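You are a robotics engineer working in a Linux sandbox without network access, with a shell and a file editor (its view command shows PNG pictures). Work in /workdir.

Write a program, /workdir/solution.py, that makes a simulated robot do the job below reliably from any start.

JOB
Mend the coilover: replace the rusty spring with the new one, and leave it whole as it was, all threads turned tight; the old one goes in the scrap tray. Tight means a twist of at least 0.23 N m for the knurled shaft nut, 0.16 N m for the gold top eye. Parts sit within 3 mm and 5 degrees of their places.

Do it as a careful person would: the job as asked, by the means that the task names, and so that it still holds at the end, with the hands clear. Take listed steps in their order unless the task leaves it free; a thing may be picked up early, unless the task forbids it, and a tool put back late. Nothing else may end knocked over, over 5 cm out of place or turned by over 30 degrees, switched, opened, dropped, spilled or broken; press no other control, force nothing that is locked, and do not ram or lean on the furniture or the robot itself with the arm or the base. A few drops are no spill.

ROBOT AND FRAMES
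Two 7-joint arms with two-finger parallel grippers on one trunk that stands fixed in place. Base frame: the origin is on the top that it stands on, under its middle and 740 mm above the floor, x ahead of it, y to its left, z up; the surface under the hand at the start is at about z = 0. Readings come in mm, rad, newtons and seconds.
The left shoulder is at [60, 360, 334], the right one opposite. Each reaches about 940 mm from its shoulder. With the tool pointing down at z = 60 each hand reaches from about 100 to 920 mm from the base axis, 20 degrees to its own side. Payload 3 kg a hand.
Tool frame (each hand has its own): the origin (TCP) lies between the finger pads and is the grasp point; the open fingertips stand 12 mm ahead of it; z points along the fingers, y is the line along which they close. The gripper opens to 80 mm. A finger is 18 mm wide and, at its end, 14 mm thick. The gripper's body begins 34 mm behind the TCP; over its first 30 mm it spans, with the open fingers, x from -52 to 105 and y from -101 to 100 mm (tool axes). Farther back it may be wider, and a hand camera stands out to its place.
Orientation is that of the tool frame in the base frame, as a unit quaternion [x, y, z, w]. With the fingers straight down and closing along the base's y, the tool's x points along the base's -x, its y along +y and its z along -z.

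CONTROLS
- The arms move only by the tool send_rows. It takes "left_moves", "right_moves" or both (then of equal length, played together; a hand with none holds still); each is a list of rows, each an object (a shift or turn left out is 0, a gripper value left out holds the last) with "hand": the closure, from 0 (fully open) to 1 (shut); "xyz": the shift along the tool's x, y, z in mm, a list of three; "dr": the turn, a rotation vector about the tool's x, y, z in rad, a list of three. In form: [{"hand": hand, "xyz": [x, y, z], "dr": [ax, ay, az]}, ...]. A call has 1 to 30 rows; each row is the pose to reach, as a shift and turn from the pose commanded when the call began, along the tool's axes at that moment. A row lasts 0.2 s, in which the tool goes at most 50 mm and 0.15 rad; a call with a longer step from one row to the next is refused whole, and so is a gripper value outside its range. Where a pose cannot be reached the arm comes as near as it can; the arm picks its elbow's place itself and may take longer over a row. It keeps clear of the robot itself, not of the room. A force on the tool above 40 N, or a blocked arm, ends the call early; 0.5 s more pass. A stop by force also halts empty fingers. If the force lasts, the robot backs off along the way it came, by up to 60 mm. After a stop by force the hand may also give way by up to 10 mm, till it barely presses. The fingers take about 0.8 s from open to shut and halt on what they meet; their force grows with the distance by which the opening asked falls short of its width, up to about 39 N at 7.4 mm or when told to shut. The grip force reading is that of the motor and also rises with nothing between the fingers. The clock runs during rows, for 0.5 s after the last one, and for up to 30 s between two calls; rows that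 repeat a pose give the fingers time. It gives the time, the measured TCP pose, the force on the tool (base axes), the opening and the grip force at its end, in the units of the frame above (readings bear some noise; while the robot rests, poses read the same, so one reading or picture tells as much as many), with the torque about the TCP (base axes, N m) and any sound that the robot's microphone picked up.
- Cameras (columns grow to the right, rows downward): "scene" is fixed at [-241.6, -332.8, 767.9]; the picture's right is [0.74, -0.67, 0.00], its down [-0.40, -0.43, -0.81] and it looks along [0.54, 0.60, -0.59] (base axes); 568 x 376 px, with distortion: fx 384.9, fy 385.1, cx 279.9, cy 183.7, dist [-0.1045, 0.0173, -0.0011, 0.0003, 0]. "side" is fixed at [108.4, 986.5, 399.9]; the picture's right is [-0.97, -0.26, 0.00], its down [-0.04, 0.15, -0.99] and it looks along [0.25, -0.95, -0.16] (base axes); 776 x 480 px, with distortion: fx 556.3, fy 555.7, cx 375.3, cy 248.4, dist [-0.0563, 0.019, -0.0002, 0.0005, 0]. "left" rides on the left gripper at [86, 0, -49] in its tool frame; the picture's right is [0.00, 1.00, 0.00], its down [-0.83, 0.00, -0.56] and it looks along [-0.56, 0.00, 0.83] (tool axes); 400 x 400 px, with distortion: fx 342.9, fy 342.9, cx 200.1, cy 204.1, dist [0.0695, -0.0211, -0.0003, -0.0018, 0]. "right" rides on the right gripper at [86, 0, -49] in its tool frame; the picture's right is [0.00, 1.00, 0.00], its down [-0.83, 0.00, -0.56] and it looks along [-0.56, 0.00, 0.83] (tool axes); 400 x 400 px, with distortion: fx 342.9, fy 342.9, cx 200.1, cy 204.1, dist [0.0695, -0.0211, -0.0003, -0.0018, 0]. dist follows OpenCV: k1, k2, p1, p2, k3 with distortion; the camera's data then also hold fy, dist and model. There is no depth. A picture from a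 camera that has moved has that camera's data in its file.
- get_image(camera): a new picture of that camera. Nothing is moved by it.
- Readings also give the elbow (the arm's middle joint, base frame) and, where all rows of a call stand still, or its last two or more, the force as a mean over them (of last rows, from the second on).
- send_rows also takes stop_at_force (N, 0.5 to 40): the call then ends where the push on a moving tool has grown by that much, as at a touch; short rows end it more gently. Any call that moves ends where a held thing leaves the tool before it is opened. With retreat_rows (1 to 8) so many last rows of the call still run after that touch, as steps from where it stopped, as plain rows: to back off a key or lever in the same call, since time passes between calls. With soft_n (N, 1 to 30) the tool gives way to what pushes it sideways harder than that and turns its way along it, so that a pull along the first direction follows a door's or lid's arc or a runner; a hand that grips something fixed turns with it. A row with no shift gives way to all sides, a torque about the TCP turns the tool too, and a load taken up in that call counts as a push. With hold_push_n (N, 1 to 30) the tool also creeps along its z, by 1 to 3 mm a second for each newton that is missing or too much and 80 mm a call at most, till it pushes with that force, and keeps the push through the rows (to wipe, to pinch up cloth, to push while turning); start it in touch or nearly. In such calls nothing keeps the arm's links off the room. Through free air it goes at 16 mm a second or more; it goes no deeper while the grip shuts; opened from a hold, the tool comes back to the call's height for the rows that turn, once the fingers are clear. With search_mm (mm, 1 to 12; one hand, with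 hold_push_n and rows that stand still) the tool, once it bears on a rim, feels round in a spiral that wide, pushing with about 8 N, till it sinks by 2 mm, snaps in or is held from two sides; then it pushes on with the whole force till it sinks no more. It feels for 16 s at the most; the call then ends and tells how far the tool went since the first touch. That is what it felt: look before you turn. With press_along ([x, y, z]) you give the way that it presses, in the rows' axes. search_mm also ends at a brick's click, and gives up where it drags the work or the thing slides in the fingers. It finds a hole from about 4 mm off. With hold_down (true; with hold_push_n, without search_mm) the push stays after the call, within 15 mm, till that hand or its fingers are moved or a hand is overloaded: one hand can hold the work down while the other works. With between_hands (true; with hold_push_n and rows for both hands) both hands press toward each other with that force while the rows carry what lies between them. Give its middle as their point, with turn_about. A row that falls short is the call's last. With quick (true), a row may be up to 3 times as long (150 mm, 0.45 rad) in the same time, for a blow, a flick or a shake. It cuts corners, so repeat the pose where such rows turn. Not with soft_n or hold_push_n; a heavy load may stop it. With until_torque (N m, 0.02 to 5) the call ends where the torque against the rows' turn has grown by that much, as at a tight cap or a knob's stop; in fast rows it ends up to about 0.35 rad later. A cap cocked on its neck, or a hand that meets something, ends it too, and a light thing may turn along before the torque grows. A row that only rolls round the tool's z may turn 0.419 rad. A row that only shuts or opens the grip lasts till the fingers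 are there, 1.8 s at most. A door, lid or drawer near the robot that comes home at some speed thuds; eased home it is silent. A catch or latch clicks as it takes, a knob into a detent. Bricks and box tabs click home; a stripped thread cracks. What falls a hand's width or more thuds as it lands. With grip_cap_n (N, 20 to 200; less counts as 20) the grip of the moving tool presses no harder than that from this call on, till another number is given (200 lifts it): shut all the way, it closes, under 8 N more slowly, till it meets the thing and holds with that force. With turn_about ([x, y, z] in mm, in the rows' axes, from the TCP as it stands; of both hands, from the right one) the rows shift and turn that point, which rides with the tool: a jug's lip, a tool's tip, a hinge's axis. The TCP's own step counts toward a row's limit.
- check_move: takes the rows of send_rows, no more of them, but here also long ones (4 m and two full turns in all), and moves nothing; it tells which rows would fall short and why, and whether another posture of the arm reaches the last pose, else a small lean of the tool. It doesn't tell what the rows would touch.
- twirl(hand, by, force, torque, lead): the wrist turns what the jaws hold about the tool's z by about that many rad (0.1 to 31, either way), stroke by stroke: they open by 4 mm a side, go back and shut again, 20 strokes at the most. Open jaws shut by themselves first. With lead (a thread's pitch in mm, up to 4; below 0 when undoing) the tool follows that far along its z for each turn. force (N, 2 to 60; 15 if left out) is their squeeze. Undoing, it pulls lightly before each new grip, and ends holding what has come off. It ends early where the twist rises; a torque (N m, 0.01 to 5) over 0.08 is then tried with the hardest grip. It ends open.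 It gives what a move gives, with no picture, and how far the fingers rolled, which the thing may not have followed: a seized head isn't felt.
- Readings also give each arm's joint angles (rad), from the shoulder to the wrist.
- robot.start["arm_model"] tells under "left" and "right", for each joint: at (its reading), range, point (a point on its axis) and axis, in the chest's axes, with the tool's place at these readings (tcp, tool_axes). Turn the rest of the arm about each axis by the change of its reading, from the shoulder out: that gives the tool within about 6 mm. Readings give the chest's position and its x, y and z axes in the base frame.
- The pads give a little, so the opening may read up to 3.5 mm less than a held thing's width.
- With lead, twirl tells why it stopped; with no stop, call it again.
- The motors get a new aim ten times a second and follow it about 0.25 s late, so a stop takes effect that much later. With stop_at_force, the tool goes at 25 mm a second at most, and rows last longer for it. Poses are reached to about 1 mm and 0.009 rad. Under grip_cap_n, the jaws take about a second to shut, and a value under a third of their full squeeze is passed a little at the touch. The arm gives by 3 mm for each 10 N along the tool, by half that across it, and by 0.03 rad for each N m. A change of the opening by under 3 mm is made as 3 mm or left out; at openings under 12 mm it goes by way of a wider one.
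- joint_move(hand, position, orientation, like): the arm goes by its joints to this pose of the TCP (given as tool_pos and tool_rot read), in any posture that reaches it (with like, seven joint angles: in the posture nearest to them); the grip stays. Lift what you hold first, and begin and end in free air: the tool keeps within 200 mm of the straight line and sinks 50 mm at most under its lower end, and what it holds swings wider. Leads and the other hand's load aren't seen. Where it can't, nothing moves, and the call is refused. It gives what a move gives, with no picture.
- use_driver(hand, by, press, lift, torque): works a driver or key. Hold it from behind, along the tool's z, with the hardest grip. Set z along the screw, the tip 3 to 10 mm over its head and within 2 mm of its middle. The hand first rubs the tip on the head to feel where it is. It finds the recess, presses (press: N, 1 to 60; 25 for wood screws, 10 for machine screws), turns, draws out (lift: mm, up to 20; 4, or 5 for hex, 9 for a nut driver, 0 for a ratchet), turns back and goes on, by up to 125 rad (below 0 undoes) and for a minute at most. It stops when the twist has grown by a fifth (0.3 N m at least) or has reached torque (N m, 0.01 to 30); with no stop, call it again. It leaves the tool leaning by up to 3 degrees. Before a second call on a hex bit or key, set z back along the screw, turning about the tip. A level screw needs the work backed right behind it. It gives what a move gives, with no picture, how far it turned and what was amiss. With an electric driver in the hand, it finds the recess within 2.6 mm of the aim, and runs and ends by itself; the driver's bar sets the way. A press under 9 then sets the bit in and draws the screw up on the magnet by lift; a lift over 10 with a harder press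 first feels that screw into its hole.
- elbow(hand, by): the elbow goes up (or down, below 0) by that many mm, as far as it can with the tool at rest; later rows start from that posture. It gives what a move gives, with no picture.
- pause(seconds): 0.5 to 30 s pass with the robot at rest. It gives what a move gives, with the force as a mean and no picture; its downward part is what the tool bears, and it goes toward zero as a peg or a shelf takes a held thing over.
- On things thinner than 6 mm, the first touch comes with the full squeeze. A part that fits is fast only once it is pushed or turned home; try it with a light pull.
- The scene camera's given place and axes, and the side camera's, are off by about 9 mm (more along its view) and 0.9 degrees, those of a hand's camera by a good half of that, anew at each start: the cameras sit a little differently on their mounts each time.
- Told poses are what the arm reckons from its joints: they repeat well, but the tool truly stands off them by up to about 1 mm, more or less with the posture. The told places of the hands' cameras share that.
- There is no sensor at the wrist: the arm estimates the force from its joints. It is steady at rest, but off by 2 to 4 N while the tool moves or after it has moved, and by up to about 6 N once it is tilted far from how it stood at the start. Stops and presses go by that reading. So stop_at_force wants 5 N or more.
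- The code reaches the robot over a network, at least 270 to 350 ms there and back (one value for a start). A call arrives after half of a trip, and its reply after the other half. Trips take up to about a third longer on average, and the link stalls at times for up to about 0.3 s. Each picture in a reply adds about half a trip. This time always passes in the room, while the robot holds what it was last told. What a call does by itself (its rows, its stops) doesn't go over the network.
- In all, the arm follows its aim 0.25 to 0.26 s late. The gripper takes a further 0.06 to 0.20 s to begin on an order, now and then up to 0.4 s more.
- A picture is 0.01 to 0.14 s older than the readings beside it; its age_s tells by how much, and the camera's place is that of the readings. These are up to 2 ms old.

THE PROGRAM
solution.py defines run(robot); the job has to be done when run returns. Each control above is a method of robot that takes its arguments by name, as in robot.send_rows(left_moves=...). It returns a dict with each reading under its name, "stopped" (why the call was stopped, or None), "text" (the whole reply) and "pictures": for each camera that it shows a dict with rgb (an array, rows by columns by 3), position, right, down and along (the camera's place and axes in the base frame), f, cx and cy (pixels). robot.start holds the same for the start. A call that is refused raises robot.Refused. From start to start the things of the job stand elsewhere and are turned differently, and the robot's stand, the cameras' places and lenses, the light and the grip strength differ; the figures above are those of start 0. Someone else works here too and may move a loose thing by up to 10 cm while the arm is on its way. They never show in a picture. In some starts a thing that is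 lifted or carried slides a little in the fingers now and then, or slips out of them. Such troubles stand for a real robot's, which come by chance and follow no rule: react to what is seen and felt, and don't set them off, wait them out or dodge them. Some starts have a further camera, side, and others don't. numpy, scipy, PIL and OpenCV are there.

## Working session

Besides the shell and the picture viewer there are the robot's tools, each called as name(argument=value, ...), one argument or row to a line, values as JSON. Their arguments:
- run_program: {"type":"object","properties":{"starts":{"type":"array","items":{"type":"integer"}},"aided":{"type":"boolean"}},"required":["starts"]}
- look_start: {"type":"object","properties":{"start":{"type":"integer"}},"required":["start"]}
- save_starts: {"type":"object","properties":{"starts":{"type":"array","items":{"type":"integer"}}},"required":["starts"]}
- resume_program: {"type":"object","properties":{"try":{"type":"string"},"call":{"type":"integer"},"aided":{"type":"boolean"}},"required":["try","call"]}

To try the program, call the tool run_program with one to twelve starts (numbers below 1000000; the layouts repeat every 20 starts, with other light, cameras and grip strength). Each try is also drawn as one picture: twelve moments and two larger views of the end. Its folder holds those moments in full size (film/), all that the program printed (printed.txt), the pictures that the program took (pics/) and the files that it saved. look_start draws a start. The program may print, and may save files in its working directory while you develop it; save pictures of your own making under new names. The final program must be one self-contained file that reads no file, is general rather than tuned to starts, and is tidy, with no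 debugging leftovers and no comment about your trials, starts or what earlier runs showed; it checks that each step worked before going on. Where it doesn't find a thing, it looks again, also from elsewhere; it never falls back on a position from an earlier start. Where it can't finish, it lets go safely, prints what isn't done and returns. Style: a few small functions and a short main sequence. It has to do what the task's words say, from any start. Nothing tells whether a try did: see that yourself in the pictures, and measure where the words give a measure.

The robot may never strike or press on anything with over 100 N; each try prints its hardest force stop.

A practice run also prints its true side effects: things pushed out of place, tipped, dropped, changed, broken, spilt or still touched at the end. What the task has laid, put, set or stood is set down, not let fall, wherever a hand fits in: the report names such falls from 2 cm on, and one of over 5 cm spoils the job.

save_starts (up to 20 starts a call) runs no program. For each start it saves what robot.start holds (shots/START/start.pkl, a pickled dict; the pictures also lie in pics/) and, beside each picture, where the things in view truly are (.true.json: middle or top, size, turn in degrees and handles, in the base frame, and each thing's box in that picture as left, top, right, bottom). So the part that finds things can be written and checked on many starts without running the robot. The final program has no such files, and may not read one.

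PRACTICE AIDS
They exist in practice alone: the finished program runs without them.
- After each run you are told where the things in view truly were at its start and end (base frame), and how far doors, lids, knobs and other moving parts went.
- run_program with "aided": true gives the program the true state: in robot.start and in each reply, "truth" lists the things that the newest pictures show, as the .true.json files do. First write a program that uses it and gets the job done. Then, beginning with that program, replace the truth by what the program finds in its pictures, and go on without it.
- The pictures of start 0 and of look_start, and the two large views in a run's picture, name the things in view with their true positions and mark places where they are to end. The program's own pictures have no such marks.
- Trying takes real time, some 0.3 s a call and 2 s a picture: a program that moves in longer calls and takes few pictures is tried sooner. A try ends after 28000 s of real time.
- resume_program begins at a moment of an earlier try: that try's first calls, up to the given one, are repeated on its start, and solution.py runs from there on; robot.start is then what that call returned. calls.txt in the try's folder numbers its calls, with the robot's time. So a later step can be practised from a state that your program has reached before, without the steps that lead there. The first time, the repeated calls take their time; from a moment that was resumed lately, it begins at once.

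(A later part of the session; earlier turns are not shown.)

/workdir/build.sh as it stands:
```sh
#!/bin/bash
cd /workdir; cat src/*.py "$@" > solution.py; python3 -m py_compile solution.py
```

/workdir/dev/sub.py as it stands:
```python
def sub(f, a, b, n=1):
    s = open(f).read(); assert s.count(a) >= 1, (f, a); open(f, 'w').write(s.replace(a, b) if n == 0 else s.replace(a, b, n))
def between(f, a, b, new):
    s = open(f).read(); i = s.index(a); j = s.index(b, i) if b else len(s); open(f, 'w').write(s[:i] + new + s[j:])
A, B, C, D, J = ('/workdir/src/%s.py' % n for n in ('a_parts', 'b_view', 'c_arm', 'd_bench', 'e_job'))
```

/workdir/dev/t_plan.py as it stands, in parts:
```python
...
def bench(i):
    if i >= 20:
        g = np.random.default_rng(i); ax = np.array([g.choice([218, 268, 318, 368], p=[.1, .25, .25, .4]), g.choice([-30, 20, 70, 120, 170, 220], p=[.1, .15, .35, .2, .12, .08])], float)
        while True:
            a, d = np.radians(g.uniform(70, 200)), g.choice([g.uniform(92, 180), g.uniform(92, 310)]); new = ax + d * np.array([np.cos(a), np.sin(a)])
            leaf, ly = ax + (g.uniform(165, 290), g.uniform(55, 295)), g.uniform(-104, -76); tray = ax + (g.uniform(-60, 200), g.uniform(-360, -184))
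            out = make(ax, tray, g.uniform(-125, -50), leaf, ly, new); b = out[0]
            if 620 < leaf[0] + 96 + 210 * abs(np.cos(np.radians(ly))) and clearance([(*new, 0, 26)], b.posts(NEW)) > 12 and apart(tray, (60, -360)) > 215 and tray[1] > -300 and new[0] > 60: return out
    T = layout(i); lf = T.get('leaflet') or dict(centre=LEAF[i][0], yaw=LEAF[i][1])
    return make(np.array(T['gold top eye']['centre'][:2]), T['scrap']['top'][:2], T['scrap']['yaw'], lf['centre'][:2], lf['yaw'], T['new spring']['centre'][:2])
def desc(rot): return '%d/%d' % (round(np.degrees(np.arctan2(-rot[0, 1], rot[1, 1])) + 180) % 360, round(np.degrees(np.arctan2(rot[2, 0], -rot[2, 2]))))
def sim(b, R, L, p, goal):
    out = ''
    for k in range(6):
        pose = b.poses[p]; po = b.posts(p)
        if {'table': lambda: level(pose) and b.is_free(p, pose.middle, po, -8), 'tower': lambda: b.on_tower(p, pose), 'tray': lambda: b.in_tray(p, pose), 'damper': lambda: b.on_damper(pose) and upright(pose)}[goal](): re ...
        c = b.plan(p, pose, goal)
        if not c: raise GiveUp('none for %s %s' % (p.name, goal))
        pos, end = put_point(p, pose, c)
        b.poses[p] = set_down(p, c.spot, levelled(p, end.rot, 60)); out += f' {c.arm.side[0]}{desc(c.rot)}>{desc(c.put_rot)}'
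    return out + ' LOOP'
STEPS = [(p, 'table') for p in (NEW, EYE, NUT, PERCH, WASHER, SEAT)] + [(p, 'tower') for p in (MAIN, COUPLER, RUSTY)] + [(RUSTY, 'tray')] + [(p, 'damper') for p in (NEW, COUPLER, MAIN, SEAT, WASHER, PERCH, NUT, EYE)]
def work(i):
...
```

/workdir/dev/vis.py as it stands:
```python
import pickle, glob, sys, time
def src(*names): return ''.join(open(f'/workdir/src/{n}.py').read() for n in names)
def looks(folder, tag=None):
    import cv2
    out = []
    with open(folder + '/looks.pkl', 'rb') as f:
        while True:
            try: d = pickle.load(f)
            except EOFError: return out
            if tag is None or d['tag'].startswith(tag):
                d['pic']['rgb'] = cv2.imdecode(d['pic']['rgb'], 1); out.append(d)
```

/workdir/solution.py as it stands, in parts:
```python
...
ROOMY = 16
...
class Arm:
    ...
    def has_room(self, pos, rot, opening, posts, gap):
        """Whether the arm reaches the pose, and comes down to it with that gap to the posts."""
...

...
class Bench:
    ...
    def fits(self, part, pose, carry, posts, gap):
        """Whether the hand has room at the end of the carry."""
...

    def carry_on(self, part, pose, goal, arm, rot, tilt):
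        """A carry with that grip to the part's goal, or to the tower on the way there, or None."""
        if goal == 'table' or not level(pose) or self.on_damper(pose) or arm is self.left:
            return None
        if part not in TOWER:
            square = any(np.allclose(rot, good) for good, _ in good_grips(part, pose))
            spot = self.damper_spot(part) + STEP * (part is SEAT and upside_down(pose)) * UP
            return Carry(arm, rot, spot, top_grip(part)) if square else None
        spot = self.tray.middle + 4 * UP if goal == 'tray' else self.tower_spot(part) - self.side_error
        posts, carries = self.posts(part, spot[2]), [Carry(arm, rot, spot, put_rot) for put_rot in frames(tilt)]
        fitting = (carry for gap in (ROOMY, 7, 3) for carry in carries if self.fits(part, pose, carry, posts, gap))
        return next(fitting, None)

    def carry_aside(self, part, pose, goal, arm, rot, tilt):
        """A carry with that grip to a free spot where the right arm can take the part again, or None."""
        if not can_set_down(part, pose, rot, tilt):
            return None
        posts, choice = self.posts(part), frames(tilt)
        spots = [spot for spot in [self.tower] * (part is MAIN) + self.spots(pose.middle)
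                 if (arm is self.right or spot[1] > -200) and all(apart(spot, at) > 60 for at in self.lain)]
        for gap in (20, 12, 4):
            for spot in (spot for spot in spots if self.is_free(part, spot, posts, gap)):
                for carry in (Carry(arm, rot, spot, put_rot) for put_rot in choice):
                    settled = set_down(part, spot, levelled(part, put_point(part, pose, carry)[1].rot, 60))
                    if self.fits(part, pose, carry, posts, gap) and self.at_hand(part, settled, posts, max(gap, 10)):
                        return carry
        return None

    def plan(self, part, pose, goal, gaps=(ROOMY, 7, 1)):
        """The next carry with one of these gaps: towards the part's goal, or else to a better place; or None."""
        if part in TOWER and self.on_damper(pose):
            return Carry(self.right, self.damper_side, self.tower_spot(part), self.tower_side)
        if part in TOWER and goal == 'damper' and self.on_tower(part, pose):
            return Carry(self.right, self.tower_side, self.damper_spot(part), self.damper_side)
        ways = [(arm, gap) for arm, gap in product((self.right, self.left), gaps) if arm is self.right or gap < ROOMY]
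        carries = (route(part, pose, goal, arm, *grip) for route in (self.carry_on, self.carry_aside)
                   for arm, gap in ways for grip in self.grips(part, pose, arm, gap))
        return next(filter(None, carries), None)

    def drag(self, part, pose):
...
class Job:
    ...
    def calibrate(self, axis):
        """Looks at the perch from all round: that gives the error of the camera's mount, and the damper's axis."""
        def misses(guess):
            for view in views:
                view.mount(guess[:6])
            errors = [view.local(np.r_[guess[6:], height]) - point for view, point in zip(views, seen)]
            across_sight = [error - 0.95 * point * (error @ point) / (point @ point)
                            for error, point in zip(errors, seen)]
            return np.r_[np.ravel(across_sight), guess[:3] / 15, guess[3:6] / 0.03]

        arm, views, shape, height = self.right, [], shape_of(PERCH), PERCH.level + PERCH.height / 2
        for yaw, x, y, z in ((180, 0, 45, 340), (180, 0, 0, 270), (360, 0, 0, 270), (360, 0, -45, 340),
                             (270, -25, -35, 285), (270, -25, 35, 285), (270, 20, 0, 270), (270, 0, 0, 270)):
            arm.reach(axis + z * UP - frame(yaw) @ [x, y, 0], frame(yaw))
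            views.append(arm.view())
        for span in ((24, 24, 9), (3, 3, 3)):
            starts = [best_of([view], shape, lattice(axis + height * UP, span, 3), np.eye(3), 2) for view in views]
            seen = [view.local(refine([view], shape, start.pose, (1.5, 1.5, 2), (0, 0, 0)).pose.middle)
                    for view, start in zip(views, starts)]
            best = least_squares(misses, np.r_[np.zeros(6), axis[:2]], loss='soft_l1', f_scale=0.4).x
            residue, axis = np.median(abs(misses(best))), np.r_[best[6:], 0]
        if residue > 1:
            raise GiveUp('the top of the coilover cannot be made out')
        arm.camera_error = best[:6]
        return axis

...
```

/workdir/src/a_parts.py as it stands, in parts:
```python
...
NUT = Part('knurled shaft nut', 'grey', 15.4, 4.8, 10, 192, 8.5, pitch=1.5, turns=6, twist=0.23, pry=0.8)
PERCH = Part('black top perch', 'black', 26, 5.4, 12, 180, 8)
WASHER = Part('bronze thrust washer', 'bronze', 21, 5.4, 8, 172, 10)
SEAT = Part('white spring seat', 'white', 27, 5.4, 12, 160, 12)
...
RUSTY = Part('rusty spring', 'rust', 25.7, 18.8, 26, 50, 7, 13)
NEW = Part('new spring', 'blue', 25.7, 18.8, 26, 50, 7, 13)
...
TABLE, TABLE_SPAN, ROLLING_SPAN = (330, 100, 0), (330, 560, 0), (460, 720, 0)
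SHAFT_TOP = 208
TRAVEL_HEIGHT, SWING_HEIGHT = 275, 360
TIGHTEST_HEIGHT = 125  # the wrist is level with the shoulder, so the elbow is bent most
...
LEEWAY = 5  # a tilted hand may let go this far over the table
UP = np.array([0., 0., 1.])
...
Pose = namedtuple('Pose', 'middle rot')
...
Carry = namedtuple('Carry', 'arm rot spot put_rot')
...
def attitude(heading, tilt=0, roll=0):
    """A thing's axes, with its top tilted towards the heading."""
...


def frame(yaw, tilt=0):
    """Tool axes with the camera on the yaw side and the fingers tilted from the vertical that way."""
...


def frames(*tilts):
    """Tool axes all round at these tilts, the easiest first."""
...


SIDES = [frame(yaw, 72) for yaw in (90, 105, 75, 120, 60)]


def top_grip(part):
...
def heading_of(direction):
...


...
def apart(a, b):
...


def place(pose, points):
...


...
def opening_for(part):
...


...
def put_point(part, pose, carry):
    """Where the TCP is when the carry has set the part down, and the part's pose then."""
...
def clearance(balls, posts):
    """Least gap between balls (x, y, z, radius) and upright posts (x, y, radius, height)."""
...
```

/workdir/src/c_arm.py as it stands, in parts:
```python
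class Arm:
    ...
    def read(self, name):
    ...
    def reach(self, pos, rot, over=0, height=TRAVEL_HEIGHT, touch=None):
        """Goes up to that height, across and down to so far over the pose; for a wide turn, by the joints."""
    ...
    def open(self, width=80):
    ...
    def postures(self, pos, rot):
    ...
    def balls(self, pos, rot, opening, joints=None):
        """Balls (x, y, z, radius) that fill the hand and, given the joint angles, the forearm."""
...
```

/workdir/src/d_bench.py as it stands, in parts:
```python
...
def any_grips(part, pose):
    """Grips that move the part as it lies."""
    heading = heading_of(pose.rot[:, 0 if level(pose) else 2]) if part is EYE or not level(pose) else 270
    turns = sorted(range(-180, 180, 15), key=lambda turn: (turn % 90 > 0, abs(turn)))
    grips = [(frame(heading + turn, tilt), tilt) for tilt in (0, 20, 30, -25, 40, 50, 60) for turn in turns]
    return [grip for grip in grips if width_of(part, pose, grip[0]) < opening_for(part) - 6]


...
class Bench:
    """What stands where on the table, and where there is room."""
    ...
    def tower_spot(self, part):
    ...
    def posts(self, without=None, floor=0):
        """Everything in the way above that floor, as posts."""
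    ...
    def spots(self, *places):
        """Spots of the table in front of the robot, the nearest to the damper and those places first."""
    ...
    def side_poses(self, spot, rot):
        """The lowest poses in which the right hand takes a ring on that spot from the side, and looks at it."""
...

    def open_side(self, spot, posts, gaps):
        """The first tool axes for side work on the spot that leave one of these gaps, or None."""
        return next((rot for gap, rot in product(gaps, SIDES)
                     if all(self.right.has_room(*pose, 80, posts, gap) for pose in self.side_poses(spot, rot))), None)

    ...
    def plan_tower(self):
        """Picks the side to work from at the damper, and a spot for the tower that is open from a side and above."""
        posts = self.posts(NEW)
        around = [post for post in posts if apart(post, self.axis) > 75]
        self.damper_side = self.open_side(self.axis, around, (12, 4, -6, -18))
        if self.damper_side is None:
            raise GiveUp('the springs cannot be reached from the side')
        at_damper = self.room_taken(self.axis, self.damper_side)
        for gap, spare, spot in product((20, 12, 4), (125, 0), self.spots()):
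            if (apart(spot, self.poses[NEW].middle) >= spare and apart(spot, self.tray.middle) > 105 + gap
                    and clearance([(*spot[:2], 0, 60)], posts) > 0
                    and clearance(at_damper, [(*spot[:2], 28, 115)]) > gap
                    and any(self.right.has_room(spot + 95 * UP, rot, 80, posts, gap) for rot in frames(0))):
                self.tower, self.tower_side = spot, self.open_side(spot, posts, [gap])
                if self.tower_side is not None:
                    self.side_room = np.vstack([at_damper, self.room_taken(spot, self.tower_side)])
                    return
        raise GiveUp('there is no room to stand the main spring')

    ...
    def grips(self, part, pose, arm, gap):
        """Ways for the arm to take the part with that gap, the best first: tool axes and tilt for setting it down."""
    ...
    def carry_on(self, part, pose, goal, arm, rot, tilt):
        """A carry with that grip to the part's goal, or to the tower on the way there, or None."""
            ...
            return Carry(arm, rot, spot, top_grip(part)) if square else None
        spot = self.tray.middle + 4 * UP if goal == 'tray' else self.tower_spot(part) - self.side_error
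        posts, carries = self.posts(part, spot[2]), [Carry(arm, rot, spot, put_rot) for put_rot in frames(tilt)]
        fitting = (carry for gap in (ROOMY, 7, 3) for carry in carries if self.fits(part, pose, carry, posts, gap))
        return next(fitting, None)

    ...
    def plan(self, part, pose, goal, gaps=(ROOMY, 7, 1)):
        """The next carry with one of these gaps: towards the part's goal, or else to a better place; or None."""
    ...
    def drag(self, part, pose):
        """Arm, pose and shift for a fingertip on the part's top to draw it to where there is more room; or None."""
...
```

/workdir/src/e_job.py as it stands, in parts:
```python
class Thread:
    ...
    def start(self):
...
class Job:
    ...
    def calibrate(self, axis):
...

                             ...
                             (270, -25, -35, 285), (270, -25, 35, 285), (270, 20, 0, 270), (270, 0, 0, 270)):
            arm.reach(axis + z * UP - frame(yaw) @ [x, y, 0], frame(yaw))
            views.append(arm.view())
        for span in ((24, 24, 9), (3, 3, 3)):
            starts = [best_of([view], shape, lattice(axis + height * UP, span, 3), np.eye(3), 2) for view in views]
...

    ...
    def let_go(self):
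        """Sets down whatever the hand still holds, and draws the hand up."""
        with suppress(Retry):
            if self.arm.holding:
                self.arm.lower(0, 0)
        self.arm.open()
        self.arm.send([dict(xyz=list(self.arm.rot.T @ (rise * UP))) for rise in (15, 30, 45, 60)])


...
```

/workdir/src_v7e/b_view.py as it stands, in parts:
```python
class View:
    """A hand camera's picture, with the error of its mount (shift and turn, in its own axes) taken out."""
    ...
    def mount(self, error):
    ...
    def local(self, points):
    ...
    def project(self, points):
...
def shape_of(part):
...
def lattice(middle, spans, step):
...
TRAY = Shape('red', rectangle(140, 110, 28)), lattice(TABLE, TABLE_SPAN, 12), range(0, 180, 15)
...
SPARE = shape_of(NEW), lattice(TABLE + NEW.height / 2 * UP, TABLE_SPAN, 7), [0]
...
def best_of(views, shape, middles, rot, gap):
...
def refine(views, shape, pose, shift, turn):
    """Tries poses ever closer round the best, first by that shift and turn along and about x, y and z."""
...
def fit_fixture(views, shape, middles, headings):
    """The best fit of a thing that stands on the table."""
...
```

```bash
cd /workdir/dev; cat > t_lay2.py <<'E'
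from t_plan import *
for i in list(range(20)) + [int(a) for a in sys.argv[1:]]:
    b, R, L = bench(i); lf = place(b.leaflet, [86, 0, 0]); a = b.axis
    print(i, a[:2], 'leaf', (lf - a)[:2], round(heading_of(b.leaflet.rot[:, 0])), 'tray', (b.tray.middle - a)[:2], 'new', (b.poses[NEW].middle - a)[:2], b.poses[NEW].middle[:2], 'base', round(apart(b.poses[NEW].middle, (60, 360))), 'pole', round(apart(b.poses[NEW].middle, (0, 0))))
E
python3 t_lay2.py 34 59 65 68 | sed 's/  */ /g; s/\.//g'; grep -n "def src" -A3 vis.py
```

```text
0 [318 170] leaf [282 160] 0 tray [ 4 -210] new [-120 7] [198 177] base 229 pole 266
1 [268 70] leaf [242 55] 10 tray [ 21 -272] new [-135 -29] [133 41] base 327 pole 139
2 [368 -30] leaf [256 138] 5 tray [ 20 -204] new [ 38 306] [406 276] base 356 pole 491
3 [268 170] leaf [278 218] -5 tray [ 189 -191] new [-48 137] [220 307] base 169 pole 378
4 [368 70] leaf [207 280] -13 tray [ 101 -328] new [ -8 220] [360 290] base 308 pole 462
5 [368 120] leaf [178 280] 0 tray [ 70 -238] new [-39 135] [329 255] base 289 pole 416
6 [318 170] leaf [252 130] 0 tray [ -47 -266] new [-25 162] [293 332] base 235 pole 443
7 [368 220] leaf [206 57] 14 tray [ 61 -296] new [-48 203] [320 423] base 268 pole 530
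8 [318 120] leaf [189 199] -8 tray [ 196 -248] new [-34 104] [284 224] base 262 pole 362
9 [318 70] leaf [226 293] 7 tray [ 31 -292] new [-90 -21] [228 49] base 353 pole 233
10 [268 120] leaf [269 202] 4 tray [ -17 -357] new [-107 97] [161 217] base 175 pole 270
11 [368 120] leaf [186 93] 9 tray [ -5 -241] new [-86 218] [282 338] base 223 pole 440
12 [318 20] leaf [228 248] -2 tray [ -35 -184] new [-72 129] [246 149] base 281 pole 288
13 [368 20] leaf [213 162] 2 tray [ 25 -206] new [-25 116] [343 136] base 361 pole 369
14 [268 20] leaf [224 64] 12 tray [ 175 -302] new [-73 133] [195 153] base 247 pole 248
15 [318 70] leaf [283 207] -7 tray [ 89 -237] new [-107 65] [211 135] base 271 pole 250
16 [218 70] leaf [286 187] -6 tray [ 43 -212] new [-149 100] [ 69 170] base 190 pole 183
17 [368 70] leaf [165 175] 7 tray [ 81 -282] new [-38 106] [330 176] base 327 pole 374
18 [368 70] leaf [274 40] -9 tray [ 117 -282] new [ 42 122] [410 192] base 388 pole 453
19 [268 70] leaf [259 291] -12 tray [ -55 -251] new [ -8 123] [260 193] base 261 pole 324
34 [218 170] leaf [287 57] -11 tray [ -3 -217] new [-30 123] [188 293] base 145 pole 348
59 [318 170] leaf [178 113] -11 tray [ 30 -298] new [ 14 136] [332 306] base 277 pole 451
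65 [218 70] leaf [289 202] -11 tray [ -54 -211] new [-104 -27] [114 43] base 322 pole 122
68 [318 170] leaf [175 105] -12 tray [ -24 -334] new [ 17 138] [335 308] base 280 pole 455
2:def src(*names): return ''.join(open(f'/workdir/src/{n}.py').read() for n in names)
3-def looks(folder, tag=None):
4-    import cv2
5-    out = []
```

```bash
cd /workdir/dev; sed -i "s#open(f'/workdir/src/{n}.py')#open('/workdir/%s/%s.py' % (__import__('os').environ.get('SRC', 'src'), n))#" vis.py; for i in 34 59 65 68; do SRC=src_v7e OMP_NUM_THREADS=1 python3 t_plan.py $i $((i+1)) | cut -c1-140; done; (OMP_NUM_THREADS=1 timeout 560 python3 t_plan.py 70 170 > plan_a.txt 2>&1; grep -v "carries 1[89]" plan_a.txt | cut -c1-140; wc -l plan_a.txt); tail -4 t_plan.py
```

```text
34 [218. 170.] none for new spring damper
59 [318. 170.] the springs cannot be reached from the side
65 [218.  70.] none for new spring damper
68 [318. 170.] the springs cannot be reached from the side
72 [368. -30.] 90 tower [180 160] 90 |  |  r270/0>195/0 r195/0>195/0 r195/0>195/0 r195/0>195/0 r195/0>195/0 r195/0>195/0 LOOP |  r285/0>270/
97 [368.  70.] 75 tower [ 460 -260] 90 |  |  r270/0>300/0 r300/0>300/0 r300/0>300/0 r300/0>300/0 r300/0>300/0 r300/0>300/0 LOOP |  r270/0>27
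156 [268. -30.] 105 tower [ 460 -160] 90 |  |  r255/0>270/0 r270/0>270/0 r270/0>270/0 r270/0>270/0 r270/0>270/0 r270/0>270/0 LOOP |  r180/20
100 plan_a.txt
if __name__ == '__main__':
    from multiprocessing import Pool
    with Pool(2) as p:
        for o in p.imap(work, range(int(sys.argv[1]), int(sys.argv[2]))): print(o, flush=True)
```

```bash
cd /workdir/dev; cat > t_x.py <<'E'
from t_plan import *
for i in map(int, sys.argv[1:]):
    b, R, L = bench(i); b.plan_tower(); print(i, 'axis', b.axis, 'tray', b.tray.middle, round(heading_of(b.tray.rot[:, 0])), 'tower', b.tower, 'leaf', b.leaflet.middle, 'wall', b.wall)
    for p, g in STEPS[:9]: sim(b, R, L, p, g)
    print({p.colour: q.middle[:2] for p, q in b.poses.items()})
    pose = b.poses[RUSTY]; spot = b.tray.middle + 4 * UP; posts = b.posts(RUSTY, 4); res = []
    for rot in frames(0):
        pos, _ = put_point(RUSTY, pose, Carry(R, frame(270), spot, rot)); pos = pos + LEEWAY * UP; q = R.postures(pos, rot)
        bl = R.balls(pos, rot, opening_for(RUSTY), q and q[1]); c = [clearance(bl, [p]) for p in posts]
        res.append((desc(rot), bool(q), round(min(c)), tuple(posts[np.argmin(c)].round().astype(int).tolist())))
    print(sorted(res, key=lambda r: -r[2])[:5])
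E
OMP_NUM_THREADS=1 python3 t_x.py 72 97 156 | sed 's/array//g; s/  */ /g'
```

```text
72 axis [368. -30. 0.] tray [ 556. -230. 0.] -99 tower [180 160 0] leaf [519. 46. 0.] wall 800.0
{'gold': ([180., 160.]), 'grey': ([280., 80.]), 'black': ([ 420., -180.]), 'bronze': ([400., 180.]), 'white': ([ 420., -280.]), 'red': ([180., 160.]), 'rust': ([180., 160.]), 'blue': ([325., 214.])}
[('255/0', True, -6, (505, -216, 6, 28)), ('270/0', True, -8, (642, -172, 14, 265)), ('240/0', True, -8, (548, -163, 14, 100)), ('30/0', True, -17, (548, -163, 14, 100)), ('285/0', True, -18, (613, -169, 14, 230))]
97 axis [368. 70. 0.] tray [ 487. -124. 0.] -112 tower [ 460 -260 0] leaf [451. 143. 0.] wall 800.0
{'gold': ([ 460., -260.]), 'grey': ([300., -60.]), 'black': ([220., -20.]), 'bronze': ([320., 240.]), 'white': ([180., 160.]), 'red': ([ 460., -260.]), 'rust': ([ 460., -260.]), 'blue': ([271., 159.])}
[('255/0', True, -7, (486, -65, 14, 100)), ('270/0', True, -10, (581, -72, 14, 265)), ('240/0', True, -15, (486, -65, 14, 100)), ('225/0', True, -19, (486, -65, 14, 100)), ('30/0', True, -21, (551, -70, 14, 230))]
156 axis [268. -30. 0.] tray [ 248. -250. 0.] -124 tower [ 460 -160 0] leaf [446. 120. 0.] wall 700.0
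{'gold': ([ 460., -160.]), 'grey': ([ 400., -240.]), 'black': ([320., 200.]), 'bronze': ([240., 240.]), 'white': ([360., 280.]), 'red': ([ 460., -160.]), 'rust': ([ 460., -160.]), 'blue': ([278., 120.])}
[('180/0', False, 9, (229, -186, 6, 28)), ('0/0', False, 9, (229, -186, 6, 28)), ('300/0', False, 7, (196, -296, 6, 28)), ('120/0', False, 7, (196, -296, 6, 28)), ('285/0', False, 5, (315, -245, 6, 28))]
```

```bash
cd /workdir/dev; cat > t_x.py <<'E'
from t_plan import *
for i in map(int, sys.argv[1:]):
    b, R, L = bench(i); posts = np.array([p for p in b.posts(NEW) if apart(p, b.axis) > 75]); print(i, b.axis)
    for yaw in (135, 120, 105, 90, 75, 60, 45, 30, 15):
        rot = frame(yaw, 72); out = []
        for pos, _ in b.side_poses(b.axis, rot):
            q = R.postures(pos, rot); bl = R.balls(pos, rot, 80, q and q[1]); c = np.array([[clearance([x], [p]) for p in posts] for x in bl]); k = np.unravel_index(c.argmin(), c.shape)
            out.append((bool(q), round(c.min()), int(k[0]), (posts[k[1]] - [*b.axis[:2], 0, 0]).round().astype(int).tolist()))
        print(yaw, out)
E
OMP_NUM_THREADS=1 python3 t_x.py 59 68 17 8| sed 's/array//g; s/  */ /g'
```

```text
59 [318. 170. 0.]
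135 [(True, -38, 36, [104, -81, 14, 100]), (True, -30, 15, [123, -85, 14, 140])]
120 [(True, -29, 19, [111, -41, 14, 100]), (True, -30, 18, [127, -65, 14, 140])]
105 [(True, -26, 19, [108, -61, 14, 100]), (True, -20, 18, [104, -81, 14, 100])]
90 [(True, -24, 18, [88, -57, 14, 60]), (True, 10, 18, [104, -81, 14, 100])]
75 [(False, -10, 18, [84, -77, 14, 60]), (False, 33, 32, [104, -81, 14, 100])]
60 [(False, 16, 18, [64, -74, 14, 20]), (False, 48, 3, [84, -77, 14, 60])]
45 [(True, 27, 18, [64, -74, 14, 20]), (True, 51, 40, [-318, -170, 42, 900])]
30 [(True, 36, 42, [-318, -170, 42, 900]), (True, 14, 40, [-318, -170, 42, 900])]
15 [(True, 10, 42, [-318, -170, 42, 900]), (True, -20, 41, [-318, -170, 42, 900])]
68 [318. 170. 0.]
135 [(True, -38, 36, [99, -89, 14, 100]), (True, -31, 33, [150, -36, 14, 180])]
120 [(True, -24, 19, [111, -28, 14, 100]), (True, -30, 17, [119, -93, 14, 140])]
105 [(True, -31, 19, [103, -69, 14, 100]), (True, -24, 18, [119, -93, 14, 140])]
90 [(True, -24, 18, [83, -65, 14, 60]), (True, 1, 18, [99, -89, 14, 100])]
75 [(False, -16, 18, [79, -85, 14, 60]), (False, 24, 32, [99, -89, 14, 100])]
60 [(False, 9, 18, [79, -85, 14, 60]), (False, 44, 3, [79, -85, 14, 60])]
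45 [(True, 19, 18, [60, -81, 14, 20]), (True, 51, 40, [-318, -170, 42, 900])]
30 [(True, 36, 42, [-318, -170, 42, 900]), (True, 14, 40, [-318, -170, 42, 900])]
15 [(True, 10, 42, [-318, -170, 42, 900]), (True, -20, 41, [-318, -170, 42, 900])]
17 [368. 70. 0.]
135 [(True, -16, 19, [132, -15, 14, 60]), (True, -19, 18, [154, -33, 14, 100])]
120 [(True, -15, 19, [134, -35, 14, 60]), (True, 4, 18, [154, -33, 14, 100])]
105 [(True, 6, 18, [134, -35, 14, 60]), (True, 29, 18, [134, -35, 14, 60])]
90 [(True, 16, 18, [115, -38, 14, 20]), (True, 40, 43, [-308, -430, 98, 450])]
75 [(True, 36, 18, [115, -38, 14, 20]), (True, 25, 43, [-308, -430, 98, 450])]
60 [(False, 49, 3, [112, -17, 14, 20]), (False, 60, 19, [11, -234, 6, 28])]
45 [(False, 58, 3, [112, -17, 14, 20]), (False, 68, 19, [11, -234, 6, 28])]
30 [(True, 56, 44, [-308, -430, 98, 450]), (True, 25, 43, [-308, -430, 98, 450])]
15 [(True, 56, 44, [-308, -430, 98, 450]), (True, 41, 39, [-368, -70, 42, 900])]
8 [318. 120. 0.]
135 [(True, -26, 19, [125, 1, 14, 100]), (True, -14, 32, [145, -2, 14, 140])]
120 [(True, -14, 18, [105, 4, 14, 60]), (True, 19, 32, [145, -2, 14, 140])]
105 [(True, 11, 32, [125, 1, 14, 100]), (True, 44, 3, [105, 4, 14, 60])]
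90 [(True, 26, 32, [105, 4, 14, 60]), (True, 38, 43, [-258, -480, 98, 450])]
75 [(True, 39, 3, [105, 4, 14, 60]), (True, 25, 43, [-258, -480, 98, 450])]
60 [(False, 40, 3, [85, 7, 14, 20]), (False, 84, 3, [85, 7, 14, 20])]
45 [(True, 43, 3, [85, 7, 14, 20]), (True, 27, 43, [-258, -480, 98, 450])]
30 [(True, 54, 41, [-318, -120, 42, 900]), (True, 18, 37, [-318, -120, 42, 900])]
15 [(True, 27, 41, [-318, -120, 42, 900]), (True, -12, 40, [-318, -120, 42, 900])]
```

```bash
cd /workdir; python3 - <<'E'
exec(open('dev/sub.py').read())
sub(A, "SIDES = [frame(yaw, 72) for yaw in (90, 105, 75, 120, 60)]\n",
"SIDES = [frame(yaw, 72) for yaw in (90, 105, 75, 120, 60)]\nFRONTS = [frame(yaw, 72) for yaw in (45, 30)]  # for a damper that has the leaflet close beside it\n")
sub(D, """    def open_side(self, spot, posts, gaps):
        \"\"\"The first tool axes for side work on the spot that leave one of these gaps, or None.\"\"\"
        return next((rot for gap, rot in product(gaps, SIDES)""", """    def open_side(self, spot, posts, gaps, sides):
        \"\"\"The first of these tool axes for side work on the spot that leaves one of these gaps, or None.\"\"\"
        return next((rot for gap, rot in product(gaps, sides)""")
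sub(D, "around, (12, 4, -6, -18))", "around, (12, 4, -6, -18), SIDES + FRONTS)")
sub(D, "self.open_side(spot, posts, [gap])", "self.open_side(spot, posts, [gap], SIDES)")
sub(D, """        spot = self.tray.middle + 4 * UP if goal == 'tray' else self.tower_spot(part) - self.side_error
        posts, carries = self.posts(part, spot[2]), [Carry(arm, rot, spot, put_rot) for put_rot in frames(tilt)]
""", """        spots = place(self.tray, TRAY_SPOTS) if goal == 'tray' else [self.tower_spot(part) - self.side_error]
        posts = self.posts(part, spots[0][2])
        carries = [Carry(arm, rot, spot, put_rot) for spot in spots for put_rot in frames(tilt)]
""")
sub(A, "SHAFT_TOP = 208\n", "TRAY_SPOTS = [(0, 0, 4), (0, 14, 4), (0, -14, 4), (28, 0, 4), (-28, 0, 4)]\nSHAFT_TOP = 208\n")
f='dev/t_plan.py'
sub(f, "c = b.plan(p, pose, goal)\n", "c = b.plan(p, pose, goal)\n        if not c:\n            c = b.plan(p, pose, 'table', (-2, -7)); out += ' EASE'\n        if not c and b.drag(p, pose):\n            b.poses[p] = Pose(pose.middle + b.drag(p, pose)[3], pose.rot); out += ' DRAG'; continue\n")
sub(f, "g.choice([218, 268, 318, 368], p=[.1, .25, .25, .4]), g.choice([-30, 20, 70, 120, 170, 220], p=[.1, .15, .35, .2, .12, .08])], float)",
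 "g.choice([218, 268, 318, 368], p=[.1, .25, .25, .4]), g.choice([-30, 20, 70, 120, 170, 220], p=[.1, .15, .35, .2, .12, .08])], float)\n        if i >= 1000: ax = np.array([168 + 50 * (i % 6), -80 + 50 * (i // 6 % 8)], float)")
sub(f, "if 620 < leaf[0] + 96 + 210 * abs(np.cos(np.radians(ly))) and", "if (620 < leaf[0] + 96 + 210 * abs(np.cos(np.radians(ly))) or i >= 1000) and")
sub(f, "tray[1] > -300 and new[0] > 60", "tray[1] > -300 and new[0] > 60 and (i < 200 or clearance([(*tray, 0, 85)], b.right.fixtures) > 0)")
E
cd dev; for i in 34 59 65 68 72 97 156; do OMP_NUM_THREADS=1 python3 t_plan.py $i $((i+1)) | cut -c1-170; done;  OMP_NUM_THREADS=1 python3 t_plan.py 0 20 | cut -c1-60 | awk '{printf "%s:%s ", $1, $0 ~ /\] (45|30) tower/ ? "FRONT" : "."}'
```

```text
34 [218. 170.] 90 tower [360 -40] 120 |  |  r255/0>240/0 |  EASE r195/50>30/50 r270/0>255/0 | carries 19 20s
59 [318. 170.] 45 tower [500 -20] 120 |  |  r270/0>195/0 |  r345/30>120/30 | carries 18 1s
65 [218.  70.] 105 tower [400   0] 90 |  |  r0/30>210/30 |  EASE r45/-25>270/-25 r270/0>255/0 | carries 19 12s
68 [318. 170.] 45 tower [440 -20] 120 |  |  r30/20>225/20 |  r345/30>30/30 | carries 18 1s
72 [368. -30.] 90 tower [180 160] 90 |  |  r270/0>195/0 r195/0>195/0 r195/0>195/0 r195/0>195/0 r195/0>195/0 r195/0>195/0 LOOP |  r285/0>270/0 | carries 23 46s
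97 [368.  70.] 30 tower [ 460 -260] 90 |  |  r270/0>315/0 r330/0>315/0 r330/0>315/0 r330/0>315/0 r330/0>315/0 r330/0>315/0 LOOP |  r0/0>270/0 | carries 23 71s
156 [268. -30.] 105 tower [ 460 -160] 90 |  |  r255/0>270/0 r270/0>270/0 r270/0>270/0 r270/0>270/0 r270/0>270/0 r270/0>270/0 LOOP |  r180/20>0/20 | carries 23 65s
0:. 1:. 2:. 3:. 4:. 5:. 6:. 7:. 8:. 9:. 10:. 11:. 12:. 13:. 14:. 15:. 16:. 17:. 18:. 19:. 
```

```bash
cd /workdir/dev; OMP_NUM_THREADS=1 timeout 570 python3 t_plan.py 1000 1048 > plan_b.txt 2>&1; grep -v "carries 1[89]" plan_b.txt | cut -c1-150;  wc -l plan_b.txt; grep -c "\] \(45\|30\) tower" plan_b.txt; grep "EASE\|DRAG" plan_b.txt | cut -c1-150
```

```text
1008 [168. -80.] the springs cannot be reached from the side
1014 [168. -30.] the springs cannot be reached from the side
1026 [168.  70.] none for new spring damper
1038 [168. 170.] none for new spring damper
48 plan_b.txt
2
1039 [218. 170.] 90 tower [520 -80] 90 |  |  r270/0>240/0 |  EASE l255/60>60/60 r255/0>270/0 | carries 19 28s
```

```bash
cd /workdir/dev; cat > t_x.py <<'E'
from t_plan import *
b, R, L = bench(156); b.plan_tower()
for p, g in STEPS[:9]: sim(b, R, L, p, g)
pose = b.poses[RUSTY]; posts = b.posts(RUSTY, 4)
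print([desc(r) for r, t in b.grips(RUSTY, pose, R, 7)][::6])
for tilt in (0, 20, 30, -25, 40):
    res = []
    for spot in place(b.tray, TRAY_SPOTS):
      for rot in frames(tilt):
        pos, _ = put_point(RUSTY, pose, Carry(R, frame(270, tilt), spot, rot)); pos = pos + LEEWAY * UP; q = R.postures(pos, rot)
        if q:
            bl = R.balls(pos, rot, opening_for(RUSTY), q and q[1]); c = [clearance(bl, [p]) for p in posts]
            res.append((round(min(c)), desc(rot), tuple(posts[np.argmin(c)].round().astype(int).tolist())))
    print(tilt, len(res), sorted(res, reverse=True)[:3])
for d in range(200, 260, 10): print(d, [int(bool(R.postures(np.array([60, -360, 29]) + d * attitude(30)[:, 0], frame(y)))) for y in (150, 210, 270, 330)], end='; ')
E
OMP_NUM_THREADS=1 python3 t_x.py | sed 's/array//g; s/  */ /g'
```

```text
['255/0', '240/0', '15/20', '15/30', '255/-25', '0/40', '0/50', '75/50', '45/60']
0 0 []
20 0 []
30 17 [(1, '195/30', (281, -295, 6, 28)), (1, '180/30', (267, -315, 6, 28)), (-2, '195/30', (262, -179, 6, 28))]
-25 5 [(-2, '15/-25', (262, -179, 6, 28)), (-3, '30/-25', (229, -186, 6, 28)), (-6, '45/-25', (301, -265, 6, 28))]
40 41 [(2, '180/40', (281, -192, 6, 28)), (2, '165/40', (300, -205, 6, 28)), (2, '165/40', (290, -198, 6, 28))]
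200 [0, 0, 0, 0]; 210 [0, 0, 0, 0]; 220 [0, 0, 0, 0]; 230 [0, 0, 0, 0]; 240 [0, 0, 0, 0]; 250 [0, 0, 0, 0]; 
```

```bash
cd /workdir/dev; cat > t_cal2.py <<'E'
from t_bad import *
from multiprocessing import Pool
def calib(views, axis):
    shape, height = shape_of(PERCH), 186
    def misses(guess):
        for view in views: view.mount(guess[:6])
        errors = [view.local(np.r_[guess[6:], height]) - point for view, point in zip(views, seen)]
        return np.r_[np.ravel([e - 0.95 * p * (e @ p) / (p @ p) for e, p in zip(errors, seen)]), guess[:3] / 15, guess[3:6] / 0.03]
    for span in ((24, 24, 9), (3, 3, 3)):
        starts = [best_of([view], shape, lattice(axis + height * UP, span, 3), np.eye(3), 2) for view in views]
        seen = [view.local(refine([view], shape, start.pose, (1.5, 1.5, 2), (0, 0, 0)).pose.middle) for view, start in zip(views, starts)]
        best = least_squares(misses, np.r_[np.zeros(6), axis[:2]], loss='soft_l1', f_scale=0.4).x; axis = np.r_[best[6:], 0]
    return best
def one(run):
    S = looks(run, 'survey'); T = {}
    for l in S[:14]: T.update(l['truth'])
    ax = np.r_[T['gold top eye']['centre'][:2], 0.]; out = []
    far = [l for l in S[:3] if (abs(View(l['pic'], np.zeros(6)).project(ax + 186 * UP) - 200) < 165).all()]
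    for ls in (S[3:11], S[3:11] + far):
        e = calib([View(l['pic'], np.zeros(6)) for l in ls], ax + (4, 3, 0)); W = [View(l['pic'], e[:6]) for l in S[11:14]]
        tray = fit_fixture(W, *TRAY).pose.middle[:2] - T['scrap']['top'][:2]; new = fit_fixture(W, *SPARE).pose.middle[:2] - T['new spring']['centre'][:2]
        errs = []
        for l in looks(run, 'look')[:40]:
            p = PARTS[l['tag'][5:]]; t = l['truth'].get(p.name)
            if t and t['tilt'] < 2 and p in (NEW, NUT, PERCH, WASHER, SEAT) and t['centre'][2] < 20:
                c = np.array(t['centre'], float); errs.append(refine([View(l['pic'], e[:6])], shape_of(p), Pose(c, np.eye(3)), (2, 2, 0), (0, 0, 0)).pose.middle[:2] - c[:2])
        out.append(np.r_[e[6:] - ax[:2], tray, new, np.sqrt((np.array(errs) ** 2).mean())])
    return len(far), np.array(out)
if __name__ == '__main__':
    R = Pool(2).map(one, sorted(glob.glob('../runs/053_*')))
    for n, o in R: print(n, o[0], o[1])
    A = np.array([o for n, o in R]); print('mean', A.mean(0), 'rms', np.sqrt((A ** 2).mean(0)))
E
time OMP_NUM_THREADS=1 python3 t_cal2.py | sed 's/  */ /g'
```

```text
2 [-0.1 -1.6 6.2 1. 6.4 -0.8 1.9] [ 0.3 -1.1 0.4 0.4 0.9 -1. 1.2]
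2 [ 0.2 -1.2 5.9 1.7 6.5 1.4 1.7] [ 0.2 -1. -1. -0.5 -1.1 -0.7 1.6]
1 [-0.5 -1. 3.4 -0.6 3.2 -0.4 1.1] [-0.4 -1. -0.4 -3. 0.1 -3.9 1.1]
2 [-1.5 -0.2 1.5 3.3 1.9 0.8 1.8] [-1.4 0.1 -2.4 1.8 -2. -0.4 1.3]
1 [-0.3 0. 7.6 4.4 6.4 2.1 0.9] [-0.3 0.1 -0.8 1.8 -1. -1.2 0.8]
1 [-1.7 0.4 2.2 2.3 2.2 1. 1.3] [-1.6 0.4 -2.8 1.5 -2.6 -0.3 1.3]
1 [-0.8 -0.4 1.9 2.1 3.8 -0.1 1.5] [-0.7 -0.5 -4.4 2. -0.8 0. 1.1]
2 [ 0.7 0.6 5.4 -2.4 5.1 -1. 1.1] [ 0.7 0.7 0.8 0.2 0.9 -0.4 0.7]
2 [-0.5 -1.8 8. -0.3 9. -2.8 3.2] [-0.5 -1.8 -0.1 -1.8 0.2 -2.9 2.4]
2 [-0.3 1.1 4.3 -0.5 3.4 -1.2 0.6] [-0.3 1.1 -0.6 1. -0.3 0.1 0.6]
2 [ 1.7 -0.3 6.8 0.1 6.7 -0.3 1.2] [ 1.8 -0.2 1.1 -0.4 2. -1.6 1. ]
2 [-0.2 1.1 6.1 4.2 6.2 1.6 0.9] [-0.3 1.2 -0.1 2.1 -1.1 0.7 1. ]
mean [[-0.3 -0.3 4.9 1.3 5.1 0. 1.4]
 [-0.2 -0.2 -0.9 0.4 -0.4 -1. 1.2]] rms [[0.9 1. 5.4 2.4 5.5 1.3 1.6]
 [0.9 0.9 1.8 1.6 1.3 1.6 1.3]]
real	0m58.751s
user	1m49.642s
sys	0m5.620s
```

```bash
cd /workdir; python3 - <<'E'
exec(open('dev/sub.py').read())
sub(J, """        for yaw, x, y, z in ((180, 0, 45, 340), (180, 0, 0, 270), (360, 0, 0, 270), (360, 0, -45, 340),
                             (270, -25, -35, 285), (270, -25, 35, 285), (270, 20, 0, 270), (270, 0, 0, 270)):
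""", """        for yaw, x, y, z in ((225, -70, 0, 470), (180, 0, 45, 340), (180, 0, 0, 270), (360, 0, 0, 270),
                             (360, 0, -45, 340), (270, -25, -35, 285), (270, -25, 35, 285), (270, 20, 0, 270),
                             (270, 0, 0, 270), (270, -110, 0, 470)):
""")
sub(J, "Looks at the perch from all round: that gives the error of the camera's mount, and the damper's axis.", "Looks at the perch from all round, near and far: that gives the camera mount's error and the axis.")
sub(D, "def carry_on(self, part, pose, goal, arm, rot, tilt):", "def carry_on(self, part, pose, goal, arm, rot, tilt, least_gap):")
sub(D, """        fitting = (carry for gap in (ROOMY, 7, 3) for carry in carries if self.fits(part, pose, carry, posts, gap))
        return next(fitting, None)
""", """        return next((carry for gap in (ROOMY, 7, least_gap) for carry in carries
                     if self.fits(part, pose, carry, posts, gap)), None)
""")
sub(D, "def carry_aside(self, part, pose, goal, arm, rot, tilt):", "def carry_aside(self, part, pose, arm, rot, tilt):")
sub(D, """        carries = (route(part, pose, goal, arm, *grip) for route in (self.carry_on, self.carry_aside)
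                   for arm, gap in ways for grip in self.grips(part, pose, arm, gap))
        return next(filter(None, carries), None)
""", """        onward = (self.carry_on(part, pose, goal, arm, *grip, min(gap, 3))
                  for arm, gap in ways for grip in self.grips(part, pose, arm, gap))
        aside = (self.carry_aside(part, pose, arm, *grip)
                 for arm, gap in ways for grip in self.grips(part, pose, arm, gap))
        return next(filter(None, chain(onward, aside)), None)
""")
E
./build.sh; awk 'length>120' solution.py; cd dev; OMP_NUM_THREADS=1 python3 t_plan.py 156 157 | cut -c1-150; OMP_NUM_THREADS=1 python3 t_plan.py 0 20 | sed 's/  */ /g; s/\.//g; s/| |/|/; s/carries //' | cut -c1-110; python3 - <<'E'
from t_plan import *
b,R,L=bench(0)
print([(x,y) for x in (218,268,318,368) for y in (-80,-30,70,170,220,270) for yaw,dx in ((225,-70),(270,-110)) if not R.has_room(np.array([x,y,470])-frame(yaw)@[dx,0,0],frame(yaw),80,b.posts()[:3],10)])
E
```

```text
156 [268. -30.] 105 tower [ 460 -160] 90 |  |  r0/30>195/30 |  r180/20>0/20 | carries 18 8s
0 [318 170] 90 tower [480 60] 120 | r255/0>210/0 | r315/0>255/0 | 18 10s
1 [268 70] 90 tower [ 440 -160] 105 | r180/20>195/20 | r180/20>255/20 | 18 12s
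2 [368 -30] 90 tower [ 520 -200] 120 | r270/0>210/0 | r270/0>270/0 | 18 13s
3 [268 170] 90 tower [ 420 -160] 90 | r270/0>300/0 | l210/50>45/50 r150/0>270/0 | 19 14s
4 [368 70] 90 tower [220 100] 90 | r270/0>240/0 | r270/0>270/0 | 18 1s
5 [368 120] 90 tower [220 120] 90 | r270/0>180/0 | r270/0>270/0 | 18 2s
6 [318 170] 90 tower [180 160] 90 | r270/0>225/0 | r15/20>270/20 | 18 2s
7 [368 220] 90 tower [220 220] 90 | r285/0>300/0 | r270/-25>270/-25 | 18 4s
8 [318 120] 90 tower [ 460 -260] 90 | r270/0>210/0 | r270/20>270/20 | 18 11s
9 [318 70] 90 tower [480 -20] 90 | r270/0>240/0 | r195/0>270/0 | 18 4s
10 [268 120] 90 tower [420 40] 90 | r180/30>195/30 | r285/0>270/0 | 18 10s
11 [368 120] 90 tower [220 120] 90 | r270/0>300/0 | r180/20>270/20 | 18 2s
12 [318 20] 90 tower [480 -80] 90 | r270/20>150/20 | r270/0>270/0 | 18 9s
13 [368 20] 90 tower [ 540 -120] 120 | r270/0>210/0 | r270/20>15/20 | 18 10s
14 [268 20] 105 tower [ 560 -360] 90 | r270/0>315/0 | r270/0>270/0 | 18 25s
15 [318 70] 90 tower [ 560 -140] 105 | r270/0>300/0 | r285/0>270/0 | 18 9s
16 [218 70] 105 tower [400 -20] 120 | r0/20>240/20 | r165/40>345/40 | 18 11s
17 [368 70] 90 tower [220 100] 90 | r270/0>225/0 | r270/20>270/20 | 18 1s
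18 [368 70] 90 tower [220 100] 90 | r270/0>315/0 | r270/30>270/30 | 18 1s
19 [268 70] 90 tower [420 -20] 90 | r270/30>225/30 | r210/20>270/20 | 18 6s
[(218, 70), (218, 170)]
```

```bash
cd /workdir; python3 - <<'E'
exec(open('dev/sub.py').read())
sub(J, "(225, -70, 0, 470)", "(300, -70, 0, 470)")
sub(D, "(0, 20, 30, -25, 40, 50, 60)", "(0, 20, 30, 40, 50, 60, -25)")
E
./build.sh; cd dev;  python3 - <<'E'
from t_plan import *
b,R,L=bench(0)
P=((300, -70, 0, 470), (180, 0, 45, 340), (180, 0, 0, 270), (360, 0, 0, 270),(360, 0, -45, 340), (270, -25, -35, 285), (270, -25, 35, 285), (270, 20, 0, 270),(270, 0, 0, 270), (270, -110, 0, 470))
for x in (218,268,318,368):
  for y in (-80,-30,20,70,120,170,220,270):
    out=[]
    for k,(yaw,dx,dy,z) in enumerate(P):
        pos=np.array([x,y,z])-frame(yaw)@[dx,dy,0]; q=R.postures(pos,frame(yaw))
        c=q and clearance(R.balls(pos,frame(yaw),80,q[1]),b.posts()[:3])
        if not q or c<5: out.append((k,q and round(c)))
    if out: print(x,y,out)
E
for i in 7 16; do OMP_NUM_THREADS=1 python3 t_plan.py $i $((i+1)); done
```

```text
218 -80 [(2, -8), (3, -8), (5, -7), (6, -2), (8, -8)]
218 -30 [(5, -1)]
218 20 [(5, 1)]
218 70 [(5, -17)]
218 120 [(5, -10)]
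218 220 [(7, -1)]
218 270 [(2, -3), (5, -25), (7, -32), (8, -22)]
268 -80 [(5, -4)]
7 [368. 220.] 90 tower [220 220] 90 |  |  r285/0>300/0 |  r270/-25>270/-25 | carries 18 4s
16 [218.  70.] 105 tower [400 -20] 120 |  |  r0/20>240/20 |  r165/40>345/40 | carries 18 11s
```

```bash
cd /workdir; python3 - <<'E'
exec(open('dev/sub.py').read())
sub(J, """            arm.reach(axis + z * UP - frame(yaw) @ [x, y, 0], frame(yaw))
            views.append(arm.view())
""", """            with suppress(Retry):
                arm.reach(axis + z * UP - frame(yaw) @ [x, y, 0], frame(yaw))
                views.append(arm.view())
""")
E
cat > dev/front.py <<'E'

_open_side = Bench.open_side
Bench.open_side = lambda self, spot, posts, gaps, sides: _open_side(self, spot, posts, gaps, FRONTS + SIDES if len(sides) > 5 else sides)
E
./build.sh dev/log.py dev/front.py; cp -r src src_v7h
```

```text
(no output)
```

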